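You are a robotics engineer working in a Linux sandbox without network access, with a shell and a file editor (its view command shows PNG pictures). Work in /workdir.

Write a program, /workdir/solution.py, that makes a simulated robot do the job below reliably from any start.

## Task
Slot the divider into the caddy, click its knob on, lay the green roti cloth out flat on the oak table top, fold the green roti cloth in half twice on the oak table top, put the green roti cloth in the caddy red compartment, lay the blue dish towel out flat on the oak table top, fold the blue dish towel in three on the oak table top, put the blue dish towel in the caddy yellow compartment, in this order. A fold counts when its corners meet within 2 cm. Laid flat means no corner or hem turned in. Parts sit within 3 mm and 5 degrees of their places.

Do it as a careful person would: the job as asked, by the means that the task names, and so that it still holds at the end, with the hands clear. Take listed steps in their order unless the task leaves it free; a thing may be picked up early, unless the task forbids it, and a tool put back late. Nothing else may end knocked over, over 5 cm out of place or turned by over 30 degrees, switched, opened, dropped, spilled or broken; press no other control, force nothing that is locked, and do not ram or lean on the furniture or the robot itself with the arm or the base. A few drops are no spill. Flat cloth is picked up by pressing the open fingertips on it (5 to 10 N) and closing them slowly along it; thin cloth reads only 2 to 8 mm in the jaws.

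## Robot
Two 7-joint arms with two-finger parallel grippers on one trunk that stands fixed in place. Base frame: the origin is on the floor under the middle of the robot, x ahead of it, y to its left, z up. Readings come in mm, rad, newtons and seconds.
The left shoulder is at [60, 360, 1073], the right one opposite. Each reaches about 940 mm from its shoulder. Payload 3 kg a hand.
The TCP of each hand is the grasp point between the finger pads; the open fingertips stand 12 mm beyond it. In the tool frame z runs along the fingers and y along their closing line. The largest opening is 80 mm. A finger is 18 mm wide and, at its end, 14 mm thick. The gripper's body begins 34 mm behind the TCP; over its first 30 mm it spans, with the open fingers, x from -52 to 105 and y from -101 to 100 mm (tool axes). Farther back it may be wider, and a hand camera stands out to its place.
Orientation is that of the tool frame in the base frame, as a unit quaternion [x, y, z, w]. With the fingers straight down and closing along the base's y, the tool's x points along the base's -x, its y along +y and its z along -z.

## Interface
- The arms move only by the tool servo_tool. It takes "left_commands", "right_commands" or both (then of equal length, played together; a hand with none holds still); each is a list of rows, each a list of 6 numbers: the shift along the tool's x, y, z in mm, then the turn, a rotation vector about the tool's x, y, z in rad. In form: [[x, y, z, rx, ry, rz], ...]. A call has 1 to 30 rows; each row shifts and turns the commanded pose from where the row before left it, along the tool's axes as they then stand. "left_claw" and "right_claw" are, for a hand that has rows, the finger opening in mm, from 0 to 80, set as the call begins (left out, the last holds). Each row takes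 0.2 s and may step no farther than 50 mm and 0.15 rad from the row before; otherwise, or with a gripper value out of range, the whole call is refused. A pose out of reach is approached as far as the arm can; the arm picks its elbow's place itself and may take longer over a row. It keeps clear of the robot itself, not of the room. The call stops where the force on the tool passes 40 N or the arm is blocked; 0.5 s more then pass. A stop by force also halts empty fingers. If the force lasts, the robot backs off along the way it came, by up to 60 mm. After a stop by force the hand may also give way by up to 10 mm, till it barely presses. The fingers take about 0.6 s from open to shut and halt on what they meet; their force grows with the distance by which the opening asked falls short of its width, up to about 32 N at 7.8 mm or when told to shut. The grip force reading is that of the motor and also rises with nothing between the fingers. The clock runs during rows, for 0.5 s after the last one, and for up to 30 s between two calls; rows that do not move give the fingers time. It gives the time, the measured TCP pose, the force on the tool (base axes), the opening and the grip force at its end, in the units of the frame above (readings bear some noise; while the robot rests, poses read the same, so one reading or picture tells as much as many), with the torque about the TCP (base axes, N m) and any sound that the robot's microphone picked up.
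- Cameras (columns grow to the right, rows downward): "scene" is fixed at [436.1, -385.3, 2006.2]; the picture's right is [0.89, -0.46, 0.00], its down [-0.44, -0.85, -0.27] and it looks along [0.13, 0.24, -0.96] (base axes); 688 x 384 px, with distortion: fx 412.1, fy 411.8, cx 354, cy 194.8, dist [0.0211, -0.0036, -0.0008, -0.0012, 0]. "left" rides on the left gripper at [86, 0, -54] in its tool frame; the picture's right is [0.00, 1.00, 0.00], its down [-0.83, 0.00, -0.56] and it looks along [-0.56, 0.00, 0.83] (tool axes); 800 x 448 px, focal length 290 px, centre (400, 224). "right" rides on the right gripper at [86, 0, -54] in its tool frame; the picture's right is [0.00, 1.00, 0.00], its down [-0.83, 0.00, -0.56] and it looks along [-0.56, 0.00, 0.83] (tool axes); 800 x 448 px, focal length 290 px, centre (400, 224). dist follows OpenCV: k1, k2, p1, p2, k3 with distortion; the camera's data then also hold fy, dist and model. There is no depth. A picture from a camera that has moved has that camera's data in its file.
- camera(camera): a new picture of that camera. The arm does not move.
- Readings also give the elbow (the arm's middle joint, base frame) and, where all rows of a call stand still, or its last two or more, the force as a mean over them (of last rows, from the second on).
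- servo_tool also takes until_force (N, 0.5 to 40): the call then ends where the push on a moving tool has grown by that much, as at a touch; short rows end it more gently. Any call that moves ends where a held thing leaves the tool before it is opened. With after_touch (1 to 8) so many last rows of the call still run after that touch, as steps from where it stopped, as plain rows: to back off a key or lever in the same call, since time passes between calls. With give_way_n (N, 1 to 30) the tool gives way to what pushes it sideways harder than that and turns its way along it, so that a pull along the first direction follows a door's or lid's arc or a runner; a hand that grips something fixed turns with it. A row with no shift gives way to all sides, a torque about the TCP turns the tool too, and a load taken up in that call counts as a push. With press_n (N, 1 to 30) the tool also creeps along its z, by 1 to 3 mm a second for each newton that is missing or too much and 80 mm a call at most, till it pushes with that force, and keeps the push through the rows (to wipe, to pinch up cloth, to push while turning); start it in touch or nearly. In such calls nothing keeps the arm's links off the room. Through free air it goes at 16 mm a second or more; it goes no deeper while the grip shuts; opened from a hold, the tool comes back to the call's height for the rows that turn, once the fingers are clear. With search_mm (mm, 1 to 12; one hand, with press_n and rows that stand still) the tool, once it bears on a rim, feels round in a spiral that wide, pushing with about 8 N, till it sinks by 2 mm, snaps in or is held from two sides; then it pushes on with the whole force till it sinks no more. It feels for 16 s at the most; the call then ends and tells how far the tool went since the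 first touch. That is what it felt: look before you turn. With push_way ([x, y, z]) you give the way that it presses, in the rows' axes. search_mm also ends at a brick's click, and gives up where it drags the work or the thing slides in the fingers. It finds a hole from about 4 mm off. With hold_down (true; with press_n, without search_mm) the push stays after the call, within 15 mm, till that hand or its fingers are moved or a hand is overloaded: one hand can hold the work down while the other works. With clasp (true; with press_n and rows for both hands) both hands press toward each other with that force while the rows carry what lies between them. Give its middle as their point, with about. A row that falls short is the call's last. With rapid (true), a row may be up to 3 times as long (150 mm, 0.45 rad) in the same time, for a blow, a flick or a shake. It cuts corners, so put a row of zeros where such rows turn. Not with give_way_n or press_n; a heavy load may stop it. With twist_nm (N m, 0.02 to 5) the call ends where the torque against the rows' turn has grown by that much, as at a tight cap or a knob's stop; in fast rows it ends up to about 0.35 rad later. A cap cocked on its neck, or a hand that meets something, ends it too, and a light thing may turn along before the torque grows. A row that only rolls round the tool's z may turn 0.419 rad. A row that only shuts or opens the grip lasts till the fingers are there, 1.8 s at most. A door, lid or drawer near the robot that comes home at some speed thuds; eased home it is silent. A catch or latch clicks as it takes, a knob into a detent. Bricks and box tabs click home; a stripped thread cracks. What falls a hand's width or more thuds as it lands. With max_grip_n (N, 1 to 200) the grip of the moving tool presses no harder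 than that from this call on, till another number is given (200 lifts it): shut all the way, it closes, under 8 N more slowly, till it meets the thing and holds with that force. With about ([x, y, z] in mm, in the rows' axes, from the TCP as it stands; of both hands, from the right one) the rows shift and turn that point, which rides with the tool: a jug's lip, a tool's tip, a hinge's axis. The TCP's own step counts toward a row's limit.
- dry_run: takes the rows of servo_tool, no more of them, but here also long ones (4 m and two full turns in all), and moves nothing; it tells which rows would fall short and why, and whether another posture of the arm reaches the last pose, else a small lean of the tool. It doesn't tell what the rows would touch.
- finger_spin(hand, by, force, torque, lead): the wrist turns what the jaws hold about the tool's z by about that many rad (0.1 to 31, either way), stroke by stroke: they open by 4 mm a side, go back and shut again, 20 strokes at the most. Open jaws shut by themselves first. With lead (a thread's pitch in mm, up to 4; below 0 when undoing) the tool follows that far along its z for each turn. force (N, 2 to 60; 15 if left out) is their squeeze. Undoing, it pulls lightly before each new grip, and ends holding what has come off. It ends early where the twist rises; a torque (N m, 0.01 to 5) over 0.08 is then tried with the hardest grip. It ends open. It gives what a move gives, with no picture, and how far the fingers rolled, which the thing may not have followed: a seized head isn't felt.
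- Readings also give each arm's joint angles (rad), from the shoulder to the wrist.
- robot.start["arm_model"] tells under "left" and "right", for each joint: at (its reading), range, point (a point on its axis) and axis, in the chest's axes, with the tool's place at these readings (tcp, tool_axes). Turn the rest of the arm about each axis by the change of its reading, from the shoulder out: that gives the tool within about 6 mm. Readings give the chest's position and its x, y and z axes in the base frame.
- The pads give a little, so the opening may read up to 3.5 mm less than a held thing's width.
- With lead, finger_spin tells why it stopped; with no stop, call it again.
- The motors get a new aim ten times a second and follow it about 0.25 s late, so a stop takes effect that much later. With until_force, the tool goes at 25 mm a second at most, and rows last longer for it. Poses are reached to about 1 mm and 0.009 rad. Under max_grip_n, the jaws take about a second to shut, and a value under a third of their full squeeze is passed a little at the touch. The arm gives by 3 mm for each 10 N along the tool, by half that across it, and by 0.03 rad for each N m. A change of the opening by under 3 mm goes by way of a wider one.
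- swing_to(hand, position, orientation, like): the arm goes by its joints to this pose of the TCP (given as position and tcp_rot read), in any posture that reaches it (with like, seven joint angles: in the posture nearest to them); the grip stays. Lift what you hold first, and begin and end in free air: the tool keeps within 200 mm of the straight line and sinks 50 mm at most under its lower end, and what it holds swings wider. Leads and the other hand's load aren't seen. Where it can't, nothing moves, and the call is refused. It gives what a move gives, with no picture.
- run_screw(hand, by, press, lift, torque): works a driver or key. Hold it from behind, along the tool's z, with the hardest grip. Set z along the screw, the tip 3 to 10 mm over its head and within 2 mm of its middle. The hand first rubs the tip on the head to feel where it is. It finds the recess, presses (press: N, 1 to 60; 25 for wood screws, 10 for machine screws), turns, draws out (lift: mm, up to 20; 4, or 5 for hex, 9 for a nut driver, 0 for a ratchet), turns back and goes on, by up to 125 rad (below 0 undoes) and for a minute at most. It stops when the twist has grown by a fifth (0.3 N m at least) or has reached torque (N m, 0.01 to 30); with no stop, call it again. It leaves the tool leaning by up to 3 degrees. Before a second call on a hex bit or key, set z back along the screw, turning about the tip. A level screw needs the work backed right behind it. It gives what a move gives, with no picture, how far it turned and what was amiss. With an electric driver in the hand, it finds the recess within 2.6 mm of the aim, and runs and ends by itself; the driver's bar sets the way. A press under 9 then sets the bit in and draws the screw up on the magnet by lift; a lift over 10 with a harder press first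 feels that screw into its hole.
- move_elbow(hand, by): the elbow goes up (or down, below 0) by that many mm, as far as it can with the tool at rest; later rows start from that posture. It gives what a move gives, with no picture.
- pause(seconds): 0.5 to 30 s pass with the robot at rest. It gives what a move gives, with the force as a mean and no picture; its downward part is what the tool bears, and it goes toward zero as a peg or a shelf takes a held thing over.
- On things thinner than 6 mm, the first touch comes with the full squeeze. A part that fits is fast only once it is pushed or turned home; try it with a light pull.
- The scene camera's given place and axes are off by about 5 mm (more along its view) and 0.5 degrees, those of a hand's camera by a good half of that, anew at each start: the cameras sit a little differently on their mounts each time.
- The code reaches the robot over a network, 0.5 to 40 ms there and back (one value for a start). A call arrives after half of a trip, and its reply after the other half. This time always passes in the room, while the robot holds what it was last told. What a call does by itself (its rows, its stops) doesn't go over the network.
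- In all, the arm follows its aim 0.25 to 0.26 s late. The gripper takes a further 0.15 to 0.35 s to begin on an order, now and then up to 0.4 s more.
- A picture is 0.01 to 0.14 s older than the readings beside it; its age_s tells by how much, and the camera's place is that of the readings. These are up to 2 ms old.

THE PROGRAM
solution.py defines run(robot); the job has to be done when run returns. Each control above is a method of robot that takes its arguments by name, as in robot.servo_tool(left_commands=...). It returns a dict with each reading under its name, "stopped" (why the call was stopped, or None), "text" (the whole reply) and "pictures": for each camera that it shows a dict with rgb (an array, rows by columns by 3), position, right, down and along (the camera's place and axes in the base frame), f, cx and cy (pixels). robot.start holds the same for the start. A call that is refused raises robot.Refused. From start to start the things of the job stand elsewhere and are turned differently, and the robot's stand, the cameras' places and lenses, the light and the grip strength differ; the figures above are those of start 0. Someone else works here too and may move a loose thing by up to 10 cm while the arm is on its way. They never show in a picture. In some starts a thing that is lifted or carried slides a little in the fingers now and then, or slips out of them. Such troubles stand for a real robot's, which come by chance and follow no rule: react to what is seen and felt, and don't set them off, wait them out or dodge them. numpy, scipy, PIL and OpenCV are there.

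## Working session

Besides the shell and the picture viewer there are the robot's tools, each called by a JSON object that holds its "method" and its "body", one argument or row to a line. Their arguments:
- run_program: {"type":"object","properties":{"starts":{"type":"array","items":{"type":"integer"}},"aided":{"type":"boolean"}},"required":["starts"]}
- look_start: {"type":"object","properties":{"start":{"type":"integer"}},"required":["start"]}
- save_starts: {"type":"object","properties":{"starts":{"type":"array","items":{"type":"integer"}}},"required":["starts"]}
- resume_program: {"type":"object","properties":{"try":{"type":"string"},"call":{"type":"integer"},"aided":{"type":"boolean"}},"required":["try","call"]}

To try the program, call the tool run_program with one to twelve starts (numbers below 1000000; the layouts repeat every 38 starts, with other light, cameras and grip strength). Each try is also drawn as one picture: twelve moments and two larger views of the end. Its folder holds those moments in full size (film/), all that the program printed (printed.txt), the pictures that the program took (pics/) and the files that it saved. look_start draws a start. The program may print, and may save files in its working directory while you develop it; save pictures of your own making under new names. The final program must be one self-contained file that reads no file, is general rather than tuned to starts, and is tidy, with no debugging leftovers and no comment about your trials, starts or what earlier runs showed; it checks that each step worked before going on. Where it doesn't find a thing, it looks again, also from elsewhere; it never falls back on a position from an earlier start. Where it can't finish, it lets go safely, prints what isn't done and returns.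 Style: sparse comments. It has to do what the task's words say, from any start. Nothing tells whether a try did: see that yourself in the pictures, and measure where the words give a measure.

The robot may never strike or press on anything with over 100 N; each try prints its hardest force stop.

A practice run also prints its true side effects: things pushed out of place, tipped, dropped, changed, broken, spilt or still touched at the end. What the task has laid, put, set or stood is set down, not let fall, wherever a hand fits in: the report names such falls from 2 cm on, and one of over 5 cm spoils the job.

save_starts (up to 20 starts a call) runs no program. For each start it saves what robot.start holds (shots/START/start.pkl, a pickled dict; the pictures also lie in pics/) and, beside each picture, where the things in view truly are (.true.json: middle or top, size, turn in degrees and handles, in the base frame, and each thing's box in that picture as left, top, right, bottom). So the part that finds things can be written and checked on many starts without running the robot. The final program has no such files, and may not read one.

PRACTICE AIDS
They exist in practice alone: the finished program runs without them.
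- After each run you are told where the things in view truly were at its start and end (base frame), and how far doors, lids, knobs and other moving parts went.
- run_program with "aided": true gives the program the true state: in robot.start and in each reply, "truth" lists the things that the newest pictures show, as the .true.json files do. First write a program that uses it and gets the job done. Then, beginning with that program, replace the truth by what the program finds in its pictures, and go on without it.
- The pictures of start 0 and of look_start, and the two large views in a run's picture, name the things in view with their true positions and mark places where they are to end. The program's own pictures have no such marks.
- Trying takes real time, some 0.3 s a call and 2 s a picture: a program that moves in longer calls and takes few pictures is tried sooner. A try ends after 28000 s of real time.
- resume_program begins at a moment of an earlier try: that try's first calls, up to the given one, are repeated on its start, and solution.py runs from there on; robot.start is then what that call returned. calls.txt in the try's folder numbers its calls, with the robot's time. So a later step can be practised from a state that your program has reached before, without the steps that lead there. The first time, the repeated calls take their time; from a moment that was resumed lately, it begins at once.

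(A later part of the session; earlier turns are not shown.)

```bash
cd /workdir; cat dev/p3_cloth.py
```

```text
SIZE = {'green': (290.0, 290.0), 'blue': (253.0, 382.0)}
PACKET = {'green': (145.0, 145.0), 'blue': (127.0, 253.0)}
BAY = {'green': (WALL - HALF[1], SLOT - BOARD[1]), 'blue': (SLOT + BOARD[1], HALF[1] - WALL)}
INNER, OUTER = 385.0, 785.0
ASIDE = {'left': (vec(500, 540, 980), tool(-0.9)), 'right': (vec(330, -760, 980), tool(-0.3))}
GENTLY, DEEP = 1.0, 26
LIFTS, TRIES = 30, 5
LIFTS, TRIES = 12, 1  #dbg


def sides_of(q):
    return np.linalg.norm(q - np.roll(q, -1, 0), axis=1)


def crease(q, side, share, inset):
    """Two points on the line that cuts this side of a quadrangle, and the opposite one, at that share."""
    q = np.roll(q, -side, 0)
    a, b = q[0] + share * (q[1] - q[0]), q[3] + share * (q[2] - q[3])
    inset = min(inset, (norm(b - a) - 116) / 2)
    return [a + inset * unit(b - a), b - inset * unit(b - a)]


def splay_for(angle, span):
    """How far two hands lean apart so that one arm clears the other."""
    return 0.17 * np.clip((abs(math.cos(angle)) - 0.35) / 0.3, 0, 1) * (span < 310)


def over(xy, height):
    return at(xy, TOP + TIP + height)


def above(grips, height):
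    return {h: (over(p, height), R) for h, (p, R) in grips.items()}


class Frame:
    """A place on the table for a cloth: u runs away from the robot, v to the left."""

    def __init__(self, centre, angle):
        self.centre, self.u = np.array(centre, float), way(angle)
        self.v = perp(self.u)

    def point(self, along, across):
        return self.centre + along * self.u + across * self.v


class Linen:
    """Finding a cloth and laying it out flat."""
    colour = None

    def __init__(self, bench):
        self.bench, self.arms, self.table = bench, bench.arms, bench.table
        self.edge, self.border = self.table[0] - TABLE[0] + 10, self.table[1] - 10
        if bench.holder:
            end = bench.holder[0] + 110 * lengthways(bench.holder)
            self.border = max(self.border, end[1] + 35 if end[0] < 830 else -math.inf)
        self.last = self.table + vec(-60, 290)
        self.trail = vec(0, 0)

    def recover(self):
        """Set down whatever is held, and bring both arms back to their plain posture."""
        a = self.arms
        held = [h for h in HANDS if GENTLY + 0.2 < a.width(h) < 15]
        if held:
            drop = min(a.aim[h][0][2] for h in held) - TOP - 35
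            a.play(a.route([a.shifted(held, -UP * max(drop - 75, 0))], 30))
            a.feel(a.shifted(held, -UP * np.clip(drop, 1, 75)), 5)
        a.hold(HANDS, 2, claw=60)
        a.play(a.route([a.rise()]))
        for h in HANDS:
            a.play(a.route([{h: (at(a.aim[h][0], TOP + 250), a.aim[h][1])}]))
            a.untwist(h, *PARK[h])

    def look_down(self, h, xy, height, yaw=0.0):
        a = self.arms
        a.move(a.rise(), {h: a.nearer(h, *eye(at(xy - 15 * way(yaw), TOP + height), tool(yaw, -0.35))), OTHER[h]: PARK[OTHER[h]]}, claw=80)
        a.relax()
        return a.look(h)

    def survey(self, height=430):
        """The cloth's outline from above, from elsewhere if it is not wholly in sight."""
        xy, seen = self.last, []
        elsewhere = [self.table + p for p in ((-150, 300), (-150, -300), (100, 250), (100, -300))]
        while len(seen) < 3:
            view = self.look_down('left' if xy[1] > self.table[1] - 80 else 'right', xy, height + 40 * len(seen))
            lo, hi = np.maximum(self.table - TABLE + 10, xy - 420), np.minimum(self.table + TABLE - 10, xy + 420)
            s = Sheet(view, self.colour, lo, hi, TOP + 2)
            if s.area:
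                seen.append(s)
                xy = s.middle
                if s.whole:
                    break
            elif elsewhere:
                xy = elsewhere.pop(0)
            else:
                raise Trouble('it is not in sight')
        self.last = s.middle
        return s

    def touch(self, grips, opening):
        a = self.arms
        a.move(a.rise(), above(grips, 110), above(grips, 60), claw=opening)
        a.move(above(grips, 40), above(grips, 24))
        a.feel(above(grips, 5), 5)

    def press(self, hands, newtons, level=False):
        """Bear down; with level, rock each hand till its two fingertips share the load."""
        a, rock = self.arms, dict.fromkeys(hands, 0.0)
        for _ in range(5):
            a.play({h: [(a.aim[h][0], turn(a.aim[h][1][:, 0], rock[h]) @ a.aim[h][1])] * 4 for h in hands}, press_n=newtons)
            bias = {h: 2000 * a.aim[h][1][:, 0] @ a.read[h + '_moment'] / (newtons * (a.width(h) + 14)) * level for h in hands}
            rock = {h: b * (0.008 + 0.008 * min(abs(b), 1)) for h, b in bias.items()}
            log('rock', *[np.r_[a.force(h)[2], 100 * bias[h]] for h in hands])  #dbg
            if all(a.force(h)[2] > 0.6 * newtons and abs(bias[h]) < 0.3 for h in hands):
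                return

    def shut(self, hands, newtons=8):
        """Close the pressing fingers; True if each hand has a fold of cloth, else they open again."""
        a, openings = self.arms, {h: self.arms.width(h) for h in hands}
        for _ in range(2):
            if a.hold(hands, 3 + (max(openings.values()) > 55), claw=GENTLY, press_n=newtons):
                break
        say(a, 'pinch')  #dbg
        log('widths', int(max(openings.values())), [a.width(h) for h in hands])  #dbg
        if getattr(self, 'peek', 0): jaws(self, hands); print('w', *[a.width(h) for h in hands], end=' ')  #dbg
        if all(GENTLY + 0.2 < a.width(h) < 26 for h in hands):
            return True
        print('MISS', end=' ')  #dbg
        a.hold(hands, 4, claw={h: min(w, 80) for h, w in openings.items()}, press_n=6)
        return False

    def pinch(self, grips, opening, level=False):
        self.touch(grips, opening)
        self.press(grips, 8, level)
        return self.shut(grips)

    def usable(self, h, p, R, opening=40):
        a, q = self.arms, over(p, 3)
        fingers = [vec(x, side * (opening / 2 + y), TIP) for x in (-9, 9) for y in (0, 14) for side in (-1, 1)] + [vec(0, y, TIP) for y in (-10, 0, 10)]
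        return (a.spare(h, q, R) > 2 and a.radius(h, q) > 340 and abs(a.roll(h, q, R)) < 2.75 and p[0] > self.edge + 8
                and self.bench.room(q + np.vstack([HAND, fingers]) @ R.T + self.on_floor(p) * 6 * UP, hollow=True) > 1)

    def on_floor(self, p):
        caddy = self.bench.caddy
        return (abs((at(p, 0) - caddy[0]) @ caddy[1])[:2] < HALF).all()

    def grip(self, h, p, yaw, splay=0.0):
        """A pose for a pinch at p, leaning about the closing line if reach or the caddy call for it."""
        for lean in (splay, 0, -0.15, 0.15, -0.3, 0.3, -0.45):
            if self.usable(h, p, tool(yaw, lean)):
                return p, tool(yaw, lean)

    def pair(self, points, ways):
        """Share two grips out between the hands; each camera looks along its way."""
        for hands in (HANDS, HANDS[::-1]):
            gap = (points[0] - points[1]) * SIDE[hands[0]]
            if gap[1] > -40 and norm(gap) > 130 + 60 * unit(gap)[0] ** 2:
                grips = {h: self.grip(h, p, heading(d), splay_for(heading(gap), norm(gap))) for h, p, d in zip(hands, points, ways)}
                if all(grips.values()):
                    return grips

    def options(self, s, inset):
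        """Ways to lift the cloth by two points: score, grips, the way into the cloth, its length that way, kind."""
        n, (short, long) = len(s.rim), SIZE[s.colour]
        edge = lambda k: s.rim[k % n] + inset * s.inward[k % n]
        margin = lambda span: int(np.clip(span / 2 - 101, 17, 38))
        sides = lambda k, m: (long, short) if s.lengthwise[(k + np.arange(m)) % n].mean() > 0.5 else (short, long)
        for k0, m in s.hems:
            i, j = (k0 + margin(m)) % n, (k0 + m - margin(m)) % n
            grips = self.pair([edge(i), edge(j)], [s.along[(i + 5) % n], -s.along[j - 5]])
            if grips:
                body, (full, hang) = perp(unit(s.rim[j] - s.rim[i])), sides(k0, m)
                share = min(m / full, 1.0)
                score = 230 + 370 * share + 150 * share * (s.square_at(k0) + s.square_at(k0 + m)) - 50 * body @ self.trail
                yield score, grips, body, hang, 'hem'
        for c in s.corners:
            for d in s.corners:
                u, gap = unit(d.point - c.point), norm(d.point - c.point)
                if c.square * d.square > 0.07 and c.ways[1] @ u > 0.8 and d.ways[0] @ u < -0.8:
                    full, hang = sides(c.k, (d.k - c.k) % n)
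                    grips = -60 < gap - full < 15 and self.pair([edge(c.k + margin(gap)), edge(d.k - margin(gap))], [c.ways[1], d.ways[0]])
                    if grips:
                        yield 330 + 500 * math.sqrt(c.square * d.square) - 50 * perp(u) @ self.trail, grips, perp(u), hang, 'hem'
        for c, d in itertools.permutations(s.corners, 2):
            u, gap = unit(d.point - c.point), norm(d.point - c.point)
            for sense, hem in zip((-1, 1), c.ways):
                full, hang = sides(c.k + min(0, 40 * sense), 40)
                if c.square > 0.15 and hem @ u > 0.85 and 0.6 < gap / full < 1.04:
                    grips = self.pair([edge(c.k + sense * 22), d.point + (inset + DEEP) * d.inward], [hem, d.inward])
                    if grips:
                        yield 330 + 200 * math.sqrt(c.square) + 100 * gap / full * (hem @ u) ** 4, grips, sense * perp(u), hang, 'next'
        for k0, m in s.hems:
            for end, d in ((k0, 1), (k0 + m, -1)):
                k = (end + d * min(m - 14, 110)) % n
                for c in s.corners:
                    p, q = edge(k), c.point + (inset + DEEP) * c.inward
                    reach = norm(c.point - s.rim[end % n])
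                    grips = norm(q - p) > 200 and self.pair([p, q], [s.along[k] * np.sign(s.along[k] @ (q - p)), c.inward])
                    if grips:
                        body = perp(unit(q - p)) * np.sign(perp(q - p) @ s.inward[k])
                        score = 170 * s.square_at(end) + 100 * c.square + min(m, 124) + 0.5 * min(reach, 380) - max(reach - 390, 0)
                        yield score, grips, body, 0.45 * (short + long), 'skew'

    def place(self, length, width):
        """Where a cloth of this size lies best within reach of both hands."""
        def room(f):
            gaps = [f.point(-length / 2, -width / 2)[0] - self.edge - 5]
            for h in HANDS:
                for end in (-1, 1):
                    r = self.arms.radius(h, f.point(end * (length / 2 - 10), SIDE[h] * (width / 2 - 18)))
                    gaps += [r - INNER, OUTER - r]
            return min(gaps + [25]) - 20 * abs(heading(f.u) + 0.1) - abs(f.centre[0] - 590) / 50
        return max((Frame((x, self.border + (width * math.cos(t) + length * math.sin(t)) / 2), -t)
                    for x in range(500, 720, 10) for t in np.arange(0, 0.6, 0.05)), key=room)

    def duo(self, centre, angle, span, height, tilt=0.0, splay=0.0):
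        """Both hands on a line, the left one toward angle, their fingers tilted about it."""
        splay = max(splay, splay_for(angle, span))
        turned = lambda h, t: turn(at(way(angle), 0), t) @ tool(angle + math.pi * (h == 'left'), splay)
        return {h: self.arms.stretched(h, over(centre + SIDE[h] * span / 2 * way(angle), height), turned(h, t), 0.3)
                for h, t in zip(HANDS, np.broadcast_to(tilt, 2))}

    def sweep(self, span, stops, splay=0.0):
        """Poses for both hands through stops of centre, angle, height and tilt."""
        poses = []
        for now, stop in zip(stops, stops[1:]):
            n = int(abs(stop[1] - now[1]) / 0.13) + 1
            for t in np.arange(1, n + 1) / n:
                centre, angle, height, tilt = (x + (y - x) * t for x, y in zip(now, stop))
                poses.append(self.duo(centre, angle, span, height, tilt, splay))
        return poses

    def abreast(self, f, along, span, height, tilt=0.0):
        return self.duo(f.point(along, 0), heading(f.v), span, height, tilt, 0.15 * (span < 170))

    def within(self, f, along, span, height):
        a = self.arms
        while abs(along) > 5 and any(a.spare(h, p, R) < 5 or a.radius(h, p) < INNER - 25 - height / 5 for h, (p, R) in self.abreast(f, along, span, height).items()):
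            along -= 5 * np.sign(along)
        return along

    def spread(self, grips, body, length, misses, turn_over):
        """Lift by two grips, pull taut, shake and lay down dragging; None if out of reach."""
        a = self.arms
        gap = grips['left'][0] - grips['right'][0]
        span, hang, angle = norm(gap) - 10, length - 30, wrap(heading(gap) - 1.5) + 1.5
        ahead, top = -1 if (perp(gap) @ body < 0) != turn_over else 1, hang + 45
        f = self.place(length, np.clip(span + 95, 257, SIZE[self.colour][1]))
        middle = self.within(f, -ahead * 60, span + 150, top)
        centre = grips['right'][0] + gap / 2
        lift = [above(grips, 70)] + self.sweep(span, [(centre, angle, 70, 0), (centre, angle, 130, 0), (f.point(middle, 0), heading(f.v), top, 0)], 0.15 * (span < 170))
        if not a.can(above(grips, 110), above(grips, 0), *lift):
            return None
        if not self.pinch(grips, 40 + 8 * misses):
            return False
        a.move(*lift, step=40)
        a.feel(self.abreast(f, middle, span + 150, top), 2.5)
        was = span  #dbg
        span = norm(a.pose('left')[0] - a.pose('right')[0]) - 5
        log('spread', ahead, was, span); log('w', a.width('left'), a.width('right'))  #dbg
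        f = self.place(length, np.clip(span + 85, 257, SIZE[self.colour][1]))
        self.last = f.centre
        end = self.within(f, ahead * (length / 2 - 32), span, 0)
        start = self.within(f, end - ahead * (hang + 100), span, top)
        a.move(self.abreast(f, start, span, top))
        a.move(*[self.abreast(f, start + ahead * d, span, top) for d in (110, 0, 110, 0, 0, 0, 0, 0)], step=140, rapid=True)
        graze = np.clip(abs(end - start) - hang + 35, 30, 120)
        a.move(self.abreast(f, start, span, hang + 14), self.abreast(f, start + ahead * graze, span, hang - 14),
               self.abreast(f, end - ahead * 15, span, 38, -0.2 * ahead), self.abreast(f, end, span, 25, -0.5 * ahead), step=36)
        say(a, 'laid')  #dbg
        a.hold(HANDS, 2, claw=56)
        self.trail = -ahead * f.u
        return True

    def stroke(self, q, k):
        """Pin the cloth with one hand and stroke a turned-in corner outward with the other; False if out of reach."""
        a, out = self.arms, -unit(unit(q[k - 1] - q[k]) + unit(q[k - 3] - q[k]))
        grips = self.pair([q[k] - 64 * out, q[k] - 255 * out], [-out, out])
        if not grips:
            return False
        h = min(HANDS, key=lambda h: norm(grips[h][0] - q[k]))
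        end = a.stretched(h, over(q[k] + 8 * out, 2), grips[h][1], 0.2)
        if not (self.usable(h, end[0][:2], end[1], 2) and a.can(above(grips, 110), above(grips, 2), {h: end})):
            return False
        self.touch(grips, GENTLY)
        self.press(grips, 4)
        a.hold([OTHER[h]], 5, press_n=11, hold_down=True)
        a.play(a.route([{h: (at(end[0], a.aim[h][0][2]), end[1])}], 8), press_n=3)
        say(a, 'stroked')  #dbg
        a.move(a.rise())
        return True

    def holds(self, s, misses, inmost):
        """Single grips on the cloth, the best first: behind its corners and other tips, then on any part of it."""
        tips = s.corners + [Corner(s, k) for k in range(0, len(s.rim), 30) if s.bend[k] > 0.2]
        tips.sort(key=lambda c: -c.square - norm(c.point - s.middle) / 150 - (c in s.corners))
        for c in [] if inmost else tips[misses // 2:]:
            yield c.point + (14 + DEEP - 10 * (misses % 2)) * c.inward, heading(-c.inward)
        depth = ndimage.distance_transform_edt(s.mask)[::14, ::14]
        for k in np.argsort(-depth.ravel())[misses:(depth > 8).sum()]:
            for yaw in (1.57, 0):
                yield s.lo + 14 * vec(*np.unravel_index(k, depth.shape))[::-1], yaw

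    def trawl(self, s, start, end, misses=0, inmost=False):
        """Lift by one point and lay down dragging, that point first; the right hand fetches it from afar."""
        a = self.arms
        for h in HANDS if s.middle[1] > self.table[1] - 60 else ['right']:
            if h == 'right':
                start, end = vec(start[0], self.border - 20), vec(start[0], self.border + 170)
            ahead = heading(end - start)
            for p, yaw in self.holds(s, misses, inmost):
                flip = min((0, math.pi), key=lambda flip: max(abs(a.roll(h, at(q, 0), tool(y + flip))) for q, y in ((p, yaw), (start, ahead), (end, ahead))))
                grip = self.grip(h, p, yaw + flip)
                if grip:
                    break
            else:
                continue
            draw(s, 'one', [p])  #dbg
            print('one' + h[0], end=' ')  #dbg
            a.move(a.rise(), {OTHER[h]: PARK['right'] if h == 'left' else ASIDE['left']})
            if not self.pinch({h: grip}, 34 if inmost else 42):
                return False
            hang = math.hypot(*SIZE[s.colour]) - 40
            pose = lambda xy, height: {h: a.stretched(h, over(xy, height), tool(ahead + flip), 0.35 if height < 100 else 0.6)}
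            lift = [pose((2 * p + s.middle) / 3, 200)] if h == 'left' else [a.rise(), pose(p, hang + 90)]
            a.move(*lift, pose(start, hang + (40 if h == 'left' else 90)), step=40)
            a.hold([h], 2)
            a.move(pose(start, hang), pose(end + 30 * unit(start - end), 22), pose(end, 10), step=40)
            say(a, 'laid')  #dbg
            a.hold([h], 2, claw=50)
            self.trail, self.last = vec(0, 0), (start + end) / 2
            return True
        raise Trouble('it is out of reach')

    def trawl_across(self, s, misses=0, inmost=False):
        x = max(self.edge + 130, 470)
        return self.trawl(s, vec(x, self.border - 60), vec(x, self.border + (330 if self.colour == 'green' else 390)), misses, inmost)

    def set_aside(self):
        """Move the cloth to the table's left end if it lies where another is to be worked on."""
        for misses in range(4):
            s = self.survey()
            if not ((s.rim[:, 1] < self.border + 360) & (s.rim[:, 0] < 800)).any():
                return
            y = self.table[1] + TABLE[1] - 100
            self.trawl(s, vec(max(430, self.edge + 50), y), vec(830, y), misses)

    def flaws(self, s):
        """By how much the outline falls short of the cloth's full shape: at its worst side, and at each corner."""
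        q, dents = s.quad()
        sides = sides_of(q) if sides_of(q)[0] < sides_of(q)[1] else np.roll(sides_of(q), 1)
        short = np.tile(SIZE[s.colour], 2) - sides
        blunt = np.linalg.norm(s.rim[:, None] - q, axis=2).min(0)
        print('|', s.area // 1000, end=' ')  #dbg
        if s.area > 0.85 * np.prod(SIZE[s.colour]): print('d%d g%d s%d' % (dents.max(), blunt.max(), short.max()), end=' ')  #dbg
        log('survey', s.colour, s.area, sides_of(q), dents, s.hems, [(int(c.k), round(c.square, 2)) for c in s.corners])  #dbg
        return max(dents.max() * (dents.max() > blunt.max() + 3), short.max() - 3, (short[:2] + short[2:]).max() / 2), blunt

    def flatten(self, heap):
        """Lift and lay the cloth again and again till all four hems and corners show; gives the corners."""
        full, best, stalls, misses, allowed, stroked = np.prod(SIZE[self.colour]), 0, 0, 0, 9, None
        for _ in range(LIFTS):
            try:
                s = self.survey()
                (short, blunt), q = self.flaws(s), s.quad()[0]
                flaw, crosswise = max(short, blunt.max()), sides_of(q)[1] > sides_of(q)[0] + 60
                if flaw < allowed and not crosswise:
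                    draw(s, 'flat')  #dbg
                    return q
                k, eared = blunt.argmax(), short < 16 and allowed <= blunt.max() < 45
                stubborn, stroked = stroked is not None and blunt[stroked[0]] > max(stroked[1] - 4, allowed), None
                if eared and not stubborn and self.stroke(q, k):
                    print('stroke', end=' '); draw(s, 'stroke', [q[k]])  #dbg
                    stroked = k, blunt[k]
                    continue
                stalls = 0 if s.area > 1.06 * best else stalls + (not misses)
                best, nearly, allowed = max(best, s.area), s.area > 0.82 * full, min(allowed + 0.7 * (flaw < 20), 13)
                turning = 600 * (crosswise and flaw < 20) or 200 * (nearly and (crosswise or stalls % 3 == 2))
                options = sorted(self.options(s, 14 + 4 * misses), key=lambda o: turning * abs(o[2][0]) - o[0])
                if heap or not nearly and stalls > 1 or stalls > 8 or misses > 2:
                    options = [o for o in options if o[0] > 650 and heap and s.area > 0.55 * full]
                done = None
                for _, grips, body, length, kind in options[:5]:
                    done = self.spread(grips, body, length, misses, stubborn)
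                    if done is not None:
                        print(kind + 'X' * int(stubborn), end=' ')  #dbg
                        draw(s, kind, [p for p, R in grips.values()])  #dbg
                        break
                else:
                    done, best = self.trawl_across(s, misses), 0
                misses, heap = 0 if done else (misses + 1) % 6, heap and not done
            except Trouble as e:
                print('TROUBLE', e, end=' ')  #dbg
                self.recover()
        s = self.survey()  #dbg
        if s.area > 0.9 * full: draw(s, 'flat'); return s.quad()[0]  #dbg
        raise Trouble('it would not lie flat')
```

```bash
cd /workdir; cat dev/p4_fold.py
```

```text
class Folder(Linen):
    """What the folding and stowing of both cloths have in common."""
    done = slack = 0

    def roomy(self, poses):
        return all(self.bench.room(p + HAND @ R.T, hollow=True) > 3 for p, R in poses)

    def choose(self, plans):
        """Of plans, each two points to pinch and a route from there, the first in reach: its grips, stops and sweep."""
        for ends, route in plans:
            for left, right in sorted((ends, ends[::-1]), key=lambda e: abs(wrap(heading(e[0] - e[1]) - 1.4))):
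                centre, angle, span = (left + right) / 2, wrap(heading(left - right) - 1.5) + 1.5, norm(left - right)
                stops = -0.45 < angle < 3.4 and route(centre, angle)
                for first, splay in ((0, 0), (0, 0.12), (0, 0.22), (0.06, 0.12), (0.11, 0.22)) if stops else ():
                    grips = {h: self.grip(h, p, angle + math.pi * (h == 'left'), max(first, splay_for(angle, span))) for h, p in zip(HANDS, (left, right))}
                    sweep = partial(self.sweep, span, splay=splay)
                    poses = sweep([(centre, angle, 0, 0)] + stops)
                    if (all(grips.values()) and self.roomy(pose for both in poses for pose in both.values())
                            and self.arms.can(above(grips, 110), above(grips, 0), *poses)):
                        log('lift', centre, angle * 57.3, span, first * 100, splay * 100, stops[-1][3])  #dbg
                        return grips, [(centre, angle, 0, 0)] + stops, sweep
                    log('no', all(grips.values()), self.roomy(pose for both in poses for pose in both.values()))  #dbg
        raise Trouble('it is out of reach')

    def lift(self, q, plans, pinch):
        """Pinch with both hands, looking again after a miss; gives the stops to come and their sweep."""
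        for _ in range(3):
            grips, stops, sweep = self.choose(plans(q))
            self.peek = 1  #dbg
            if pinch(grips):
                self.peek = 0  #dbg
                return stops, sweep
            self.peek = 0  #dbg
            s = self.survey(370)
            q = s.quad()[0]
            draw(s, 'again'); print('[', *np.int32(sides_of(q)), ']', end=' ')  #dbg
        raise Trouble('the pinch would not take')

    def gather(self, grips):
        """Raise a tall fold of all plies, starting at the crease; a fold that jams the jaws gets a further bite."""
        a = self.arms
        self.touch(grips, 80)
        self.press(grips, 12, level=True)
        a.hold(grips, 2, claw={'left': 64}, press_n=12)
        held = self.shut(grips, 12)
        for _ in range(2):
            jammed = [h for h in grips if held and a.width(h) > 5.2]
            if jammed:
                a.move(a.shifted(jammed, 5 * UP))
                a.hold(jammed, 2, claw=30)
                self.press(jammed, 10)
                held = self.shut(jammed, 10)
        return held

    def nip(self, grips):  #dbg
        self.touch(grips, 52)  #dbg
        self.press(grips, 12, level=True)  #dbg
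        return self.shut(grips, 12)  #dbg

    def tidy(self, s, size, under, over):
        """The corners of a folded cloth, whose outline tells by how much its plies miss each other."""
        q, dents = s.quad()
        print('[', *np.int32(sides_of(q)), 'd%d' % dents.max(), ']', end=' ')  #dbg
        draw(s, 'fold')  #dbg
        excess = np.sort(sides_of(q)) - np.repeat(size, 2)
        if max(dents.max() - 13, -excess.min() - under, excess.max() - over) > self.slack:
            if TRIES == 1: print('BAD', end=' '); return q  #dbg
            raise Trouble('its corners do not meet')
        return q

    def bay(self, x=0.0, y=0.0):
        return self.bench.inside(x, np.mean(BAY[self.colour]) + y, 0)[:2]

    def look_into_bay(self):
        """A view of the compartment from above, and whether the caddy was found in it."""
        view = self.look_down('right', self.bay(0, -25), 300, 1.57)
        return view, self.bench.refit(view)

    def put_in(self, q):
        if not self.look_into_bay()[1]:
            self.bench.find_caddy()
            self.look_into_bay()
        self.stow(q)
        self.last = self.bay()
        self.arms.move(self.arms.rise(150))
        self.arms.move({'left': PARK['left']})
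        view, _ = self.look_into_bay()
        across = np.repeat(BAY[self.colour] + vec(2, -2), 2)
        fence = np.array([self.bench.inside(x * (HALF[0] - WALL - 2), y, 0)[:2] for x, y in zip((-1, 1, 1, -1), across)])
        s = Sheet(view, self.colour, np.maximum(self.bay() - 300, self.table - TABLE + 10), self.bay() + 300, TOP + FLOOR + 4, fence)
        if not s.area:
            raise Trouble('it is not in its compartment')
        q = self.tidy(s, PACKET[self.colour], 20, 19)
        closeups(self, q, 'in')  #dbg

    def put_away(self, heap):
        """Lay flat, fold and stow; whatever goes wrong on the way, start over."""
        for attempt in range(TRIES):
            self.done, self.slack = 0, attempt
            flat = self.flatten(heap or attempt > 0)
            try:
                self.done = 1
                packet = self.fold(flat)
                self.done = 2
                self.put_in(packet)
                self.done = 3
                print('t%d' % self.arms.read['clock'])  #dbg
                return
            except Trouble as e:
                print('REDO', e, 't%d' % self.arms.read['clock'])  #dbg
                self.recover()
                if TRIES == 1: return  #dbg
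                if attempt == TRIES - 1:
                    raise


class Roti(Folder):
    colour = 'green'

    def fold(self, q):
        return self.quarter(self.halve(q))

    def free_corner(self, h, hem, out, side, depth=100, half=145):
        """The corner of the half that has been laid down, and by how much its edges are out of true."""
        fence = np.array([hem + x * out + y * side for x, y in ((-90, 0), (depth, 0), (depth, 230), (-90, 230))])
        s = Sheet(self.arms.look(h), self.colour, hem - 260, hem + 260, TOP + 2, fence)
        if not s.area:
            return hem + half * side, math.inf
        draw(s, 'free' + h[0], [hem + half * side])  #dbg
        q, dents = s.quad()
        k = np.argmax(q @ (side - out))
        skew = unit(q[k - 1] - q[k]) @ unit(q[(k + 1) % 4] - q[k])
        return q[k], max(dents.max(), 55 * abs(skew)) + 20 * (not s.whole)

    def halve(self, q):
        """Hang the cloth up by a hem, lay its lower half down, turn back and lay the held corners on the free ones."""
        a, size, bearing, inset, opening = self.arms, SIZE[self.colour][0], 0.2, 14, 40
        out, tab = perp(way(bearing)), inset + opening / 2
        hang, fold = size - tab, size / 2 - tab
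        hem = vec(max(575, self.edge + 165), np.clip(self.border + 90, 50, 100))

        def back(hem, angle):
            arc = (-0.04, 1.05, 0), (0.29, 0.88, 0), (0.61, 0.58, 0.1), (0.83, 0.36, 0.25), (1, 0.22, 0.5)
            return [(hem + (size / 2 - 2 - x * fold) * perp(way(angle)), angle, z * fold, -tilt) for x, z, tilt in arc]

        def route(drag, centre, angle):
            inward = unit(q.mean(0) - centre)
            if perp(way(angle)) @ inward < 0:
                return None
            up = [(centre + x * inward, angle, z, 0) for x, z in ((20, 70), (110, hang + 45))]
            down = (-53 - drag, 45), (-53 - drag, 14), (72 - drag, -14), (72, -30), (177, -119)
            return up + [(hem + x * out, bearing, hang + z, 0) for x, z in down] + back(hem, bearing)
        plans = lambda q: [(crease(q, k - 1, 1 - inset / size, 22), partial(route, drag)) for drag in (100, 60, 20) for k in (1, 0, 3, 2)]
        stops, sweep = self.lift(q, plans, partial(self.pinch, opening=opening))
        a.move(*sweep(stops[:4]), step=32)
        a.hold(HANDS, 4)
        a.move(*sweep(stops[3:8]), step=32)
        (left, flaw), (right, other) = (self.free_corner(h, hem, out, SIDE[h] * way(bearing)) for h in HANDS)
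        print('(%.0f %.0f L%d o%d,%d s%d)' % (flaw, other, norm(left - right), *(np.array([left, right]) - hem) @ out, ((left + right) / 2 - hem) @ way(bearing)), end=' ')  #dbg
        straight = max(flaw - 13, other - 13, abs(norm(left - right) - size) - 11) < self.slack
        straight = straight or TRIES == 1  #dbg
        rest = back((left + right) / 2, heading(left - right)) if straight else [(hem + 262 * out, bearing, 25, 0.5)]
        a.play(a.route(sweep(stops[7:8] + rest), 24))
        say(a, 'laid')  #dbg
        a.hold(HANDS, 2, claw=56)
        self.last = hem + out * size / 4
        if not straight:
            raise Trouble('its lower half would not lie straight')
        q = self.tidy(self.survey(370), (144, 290), 14, 17)
        closeups(self, q, 'half', [out])  #dbg
        return q

    def quarter(self, q):
        """Lift the halved cloth by its middle line and lay it down dragging."""
        a, end = self.arms, vec(max(480, self.edge + 75), self.border + 70)

        def plans(q):
            hang = (SIZE[self.colour][0] - 80) / 2
            down = (205, hang + 45), (205, hang + 14), (90, hang - 12), (15, 30), (0, 14)
            route = lambda centre, angle: [(centre, angle, hang + 45, 0)] + [(end + (x, 0), math.pi / 2, z, 0) for x, z in down]
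            return [(crease(q, int(sides_of(q)[1] > sides_of(q)[0]), 0.5, 15), route)]
        stops, sweep = self.lift(q, plans, self.gather)
        a.move(*sweep(stops[:3]), step=26)
        a.hold(HANDS, 3)
        spy(self, 'hang')  #dbg
        a.move(*sweep(stops[2:]), step=26)
        a.hold(HANDS, 3, claw=70)
        self.last, self.spine = end + (40, 0), vec(-1, 0)
        q = self.tidy(self.survey(280), PACKET[self.colour], 12, 19)
        closeups(self, q, 'quarter', [vec(-1, 0), perp(way(0.2))])  #dbg
        return q

    def flip(self, q):
        a, inset, tab = self.arms, 18, 44
        r = 145 - tab

        def arc(hem, ahead, angle, times):
            lean = -np.sign(perp(way(angle)) @ ahead)
            stops = [(hem - ahead * (145 + r * math.cos(t) - 3 * t / math.pi), angle, max(0.88 * r * math.sin(t), 22), 0.5 * lean * max(0, (t - 1.6) / 1.35)) for t in times]
            return stops

        def route(centre, angle):
            ahead = unit(q.mean(0) - centre)
            return arc(centre + ahead * (290 - tab), ahead, angle, (0.35, 0.7, 1.05, 1.4, 1.75, 2.1, 2.45, 2.75, 2.95))
        side = int(sides_of(q)[1] > sides_of(q)[0])
        plans = lambda q: [(crease(q, side, share, 14), route) for share in (1 - inset / 290, inset / 290)]
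        stops, sweep = self.lift(q, plans, self.nip)
        ahead = unit(q.mean(0) - stops[0][0])
        hem, across = stops[0][0] + ahead * (290 - tab), way(stops[0][1])
        a.move(*sweep(stops[:5]), step=22)
        spy(self, 'hang')
        (left, flaw), (right, other) = (self.free_corner(h, hem, -ahead, SIDE[h] * across, 75, 72) for h in HANDS)
        print('(%.0f %.0f L%d o%d,%d s%d)' % (flaw, other, norm(left - right), *(np.array([left, right]) - hem) @ ahead, ((left + right) / 2 - hem) @ across), end=' ')
        if norm((left + right) / 2 - hem) < 40: hem = (left + right) / 2
        a.play(a.route(sweep(stops[4:5] + arc(hem, ahead, stops[0][1], (1.75, 2.1, 2.45, 2.75, 2.95))), 20))
        spy(self, 'down')
        a.hold(HANDS, 2, claw=24)
        a.move({h: (p - 70 * R[:, 2], R) for h, (p, R) in a.aim.items()}, step=18)
        self.last = hem - 72 * ahead
        q = self.tidy(self.survey(280), PACKET[self.colour], 12, 19)
        closeups(self, q, 'quarter', [-ahead, perp(way(0.2))])
        self.spine = -ahead
        return q

    def stowing(self, q, sense, facing, back, tilt):
        """The grip at the packet's last crease, the poses that bring it over its compartment and those that lay it in."""
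        a, side, inset, hang = self.arms, np.argmax((q + np.roll(q, -1, 0)) @ self.spine), 20, 95
        ahead, inward = sense * self.bench.caddy[1][:2, 0], perp(unit(q[(side + 1) % 4] - q[side]))
        p = (q[side] + q[(side + 1) % 4]) / 2 + inset * inward
        yaw = heading(sense * ahead) + facing * math.pi / 2
        lifted = lambda t, height: a.stretched('right', over(p + t * hang * inward, height), tool(yaw + heading(-inward) - heading(ahead)))
        inside = lambda x, height, lean: a.stretched('right', over(self.bay(sense * x), height), tool(yaw, lean, heading(ahead)))
        down = (-back, hang + 70, -0.3), (-back, hang + 20, -0.3), (3, hang - 8, -0.2), (63, 46, tilt / 2), (83, 30, tilt)
        return lifted(0, 0), [lifted(0.3, 57), lifted(0.6, hang + 130), inside(-back, hang + 130, -0.3)], [inside(*stop) for stop in down]

    def stow(self, q):
        """Pinch all plies with the right hand and lay the packet into its compartment, dragging."""
        a = self.arms
        a.move(a.rise(), {'left': ASIDE['left'], 'right': PARK['right']})
        for back, tilt, sense, facing in itertools.product((120, 95, 60), (0.4, 0.2), (1, -1), (1, -1)):
            grip, carry, down = self.stowing(q, sense, facing, back, tilt)
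            poses = [(grip[0] + 110 * UP, grip[1]), grip] + carry + down
            if (all(abs(a.roll('right', p, R)) < 2.7 and a.spare('right', p, R) > 0 for p, R in poses)
                    and self.roomy([grip] + [pose for pair in zip(down, down[1:]) for pose in a.line('right', *pair, 25)])
                    and a.can(*[{'right': pose} for pose in poses])):
                break
        else:
            raise Trouble('its compartment is out of reach')
        log('stow', back, tilt, sense, facing)  #dbg
        self.peek = 1  #dbg
        if not self.pinch({'right': (grip[0][:2], grip[1])}, 60, level=True):
            raise Trouble('the pinch missed')
        self.peek = 0  #dbg
        a.move(*[{'right': pose} for pose in carry], step=28)
        a.hold(['right'], 3)
        a.move(*[{'right': pose} for pose in down], step=22)
        a.hold(['right'], 3, claw=56)


class Towel(Folder):
    colour = 'blue'

    def fold(self, q):
        """The crease one third along is carried over to the far hem, which leaves three plies."""
        def plans(q):
            hem = (q[1] + q[2]) / 2

            def arc(c, angle):
                ahead, r = unit(hem - c), norm(hem - c) / 2 - 23
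                return [(c + ahead * r * (1 - math.cos(t)), angle, (r + 12) * math.sin(t) ** 0.9, 0)
                        for t in np.linspace(0, math.pi, 11)[1:-1]] + [(c + ahead * 2 * r, angle, 14, 0)]
            return [(crease(q, 0, 1 / 3, 18), arc)]
        stops, sweep = self.lift(q, plans, partial(self.pinch, opening=50, level=True))
        self.arms.move(*sweep(stops), step=26)
        self.arms.hold(HANDS, 3, claw=66)
        self.last = (q[1] + q[2] + q.mean(0)) / 3
        q = self.tidy(self.survey(360), PACKET[self.colour], 16, 18)
        closeups(self, q, 'thirds')  #dbg
        return q

    def stow(self, q):
        """Pinch all plies at the near side, turn, and draw the packet in over the caddy's rim."""
        a, turned = self.arms, heading(self.bench.caddy[1][:, 0]) + math.pi

        def route(tilts, centre, angle):
            inward = unit(q.mean(0) - centre)
            down = (210, 185), (140, 115), (60, 88), (12, 66), (-31, 51), (-38, 36)
            up = [(centre + x * inward, angle, z, 0) for x, z in ((30, 55), (45, 185))]
            return perp(way(angle)) @ inward < 0 and up + [(self.bay(0, y), turned, z, tilts) for y, z in down]
        plans = lambda q: [(crease(q, 0, 20 / sides_of(q)[0], 22), partial(route, vec(*tilts))) for tilts in ((0.35, 0.35), (0.35, 0.15), (0.35, 0))]
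        stops, sweep = self.lift(q, plans, partial(self.pinch, opening=60, level=True))
        a.move(*sweep(stops[:4]), step=28)
        a.hold(HANDS, 2)
        spy(self, 'hang')  #dbg
        a.move(*sweep(stops[3:]), step=22)
        spy(self, 'down')  #dbg
        a.hold(HANDS, 3, claw=56)
```

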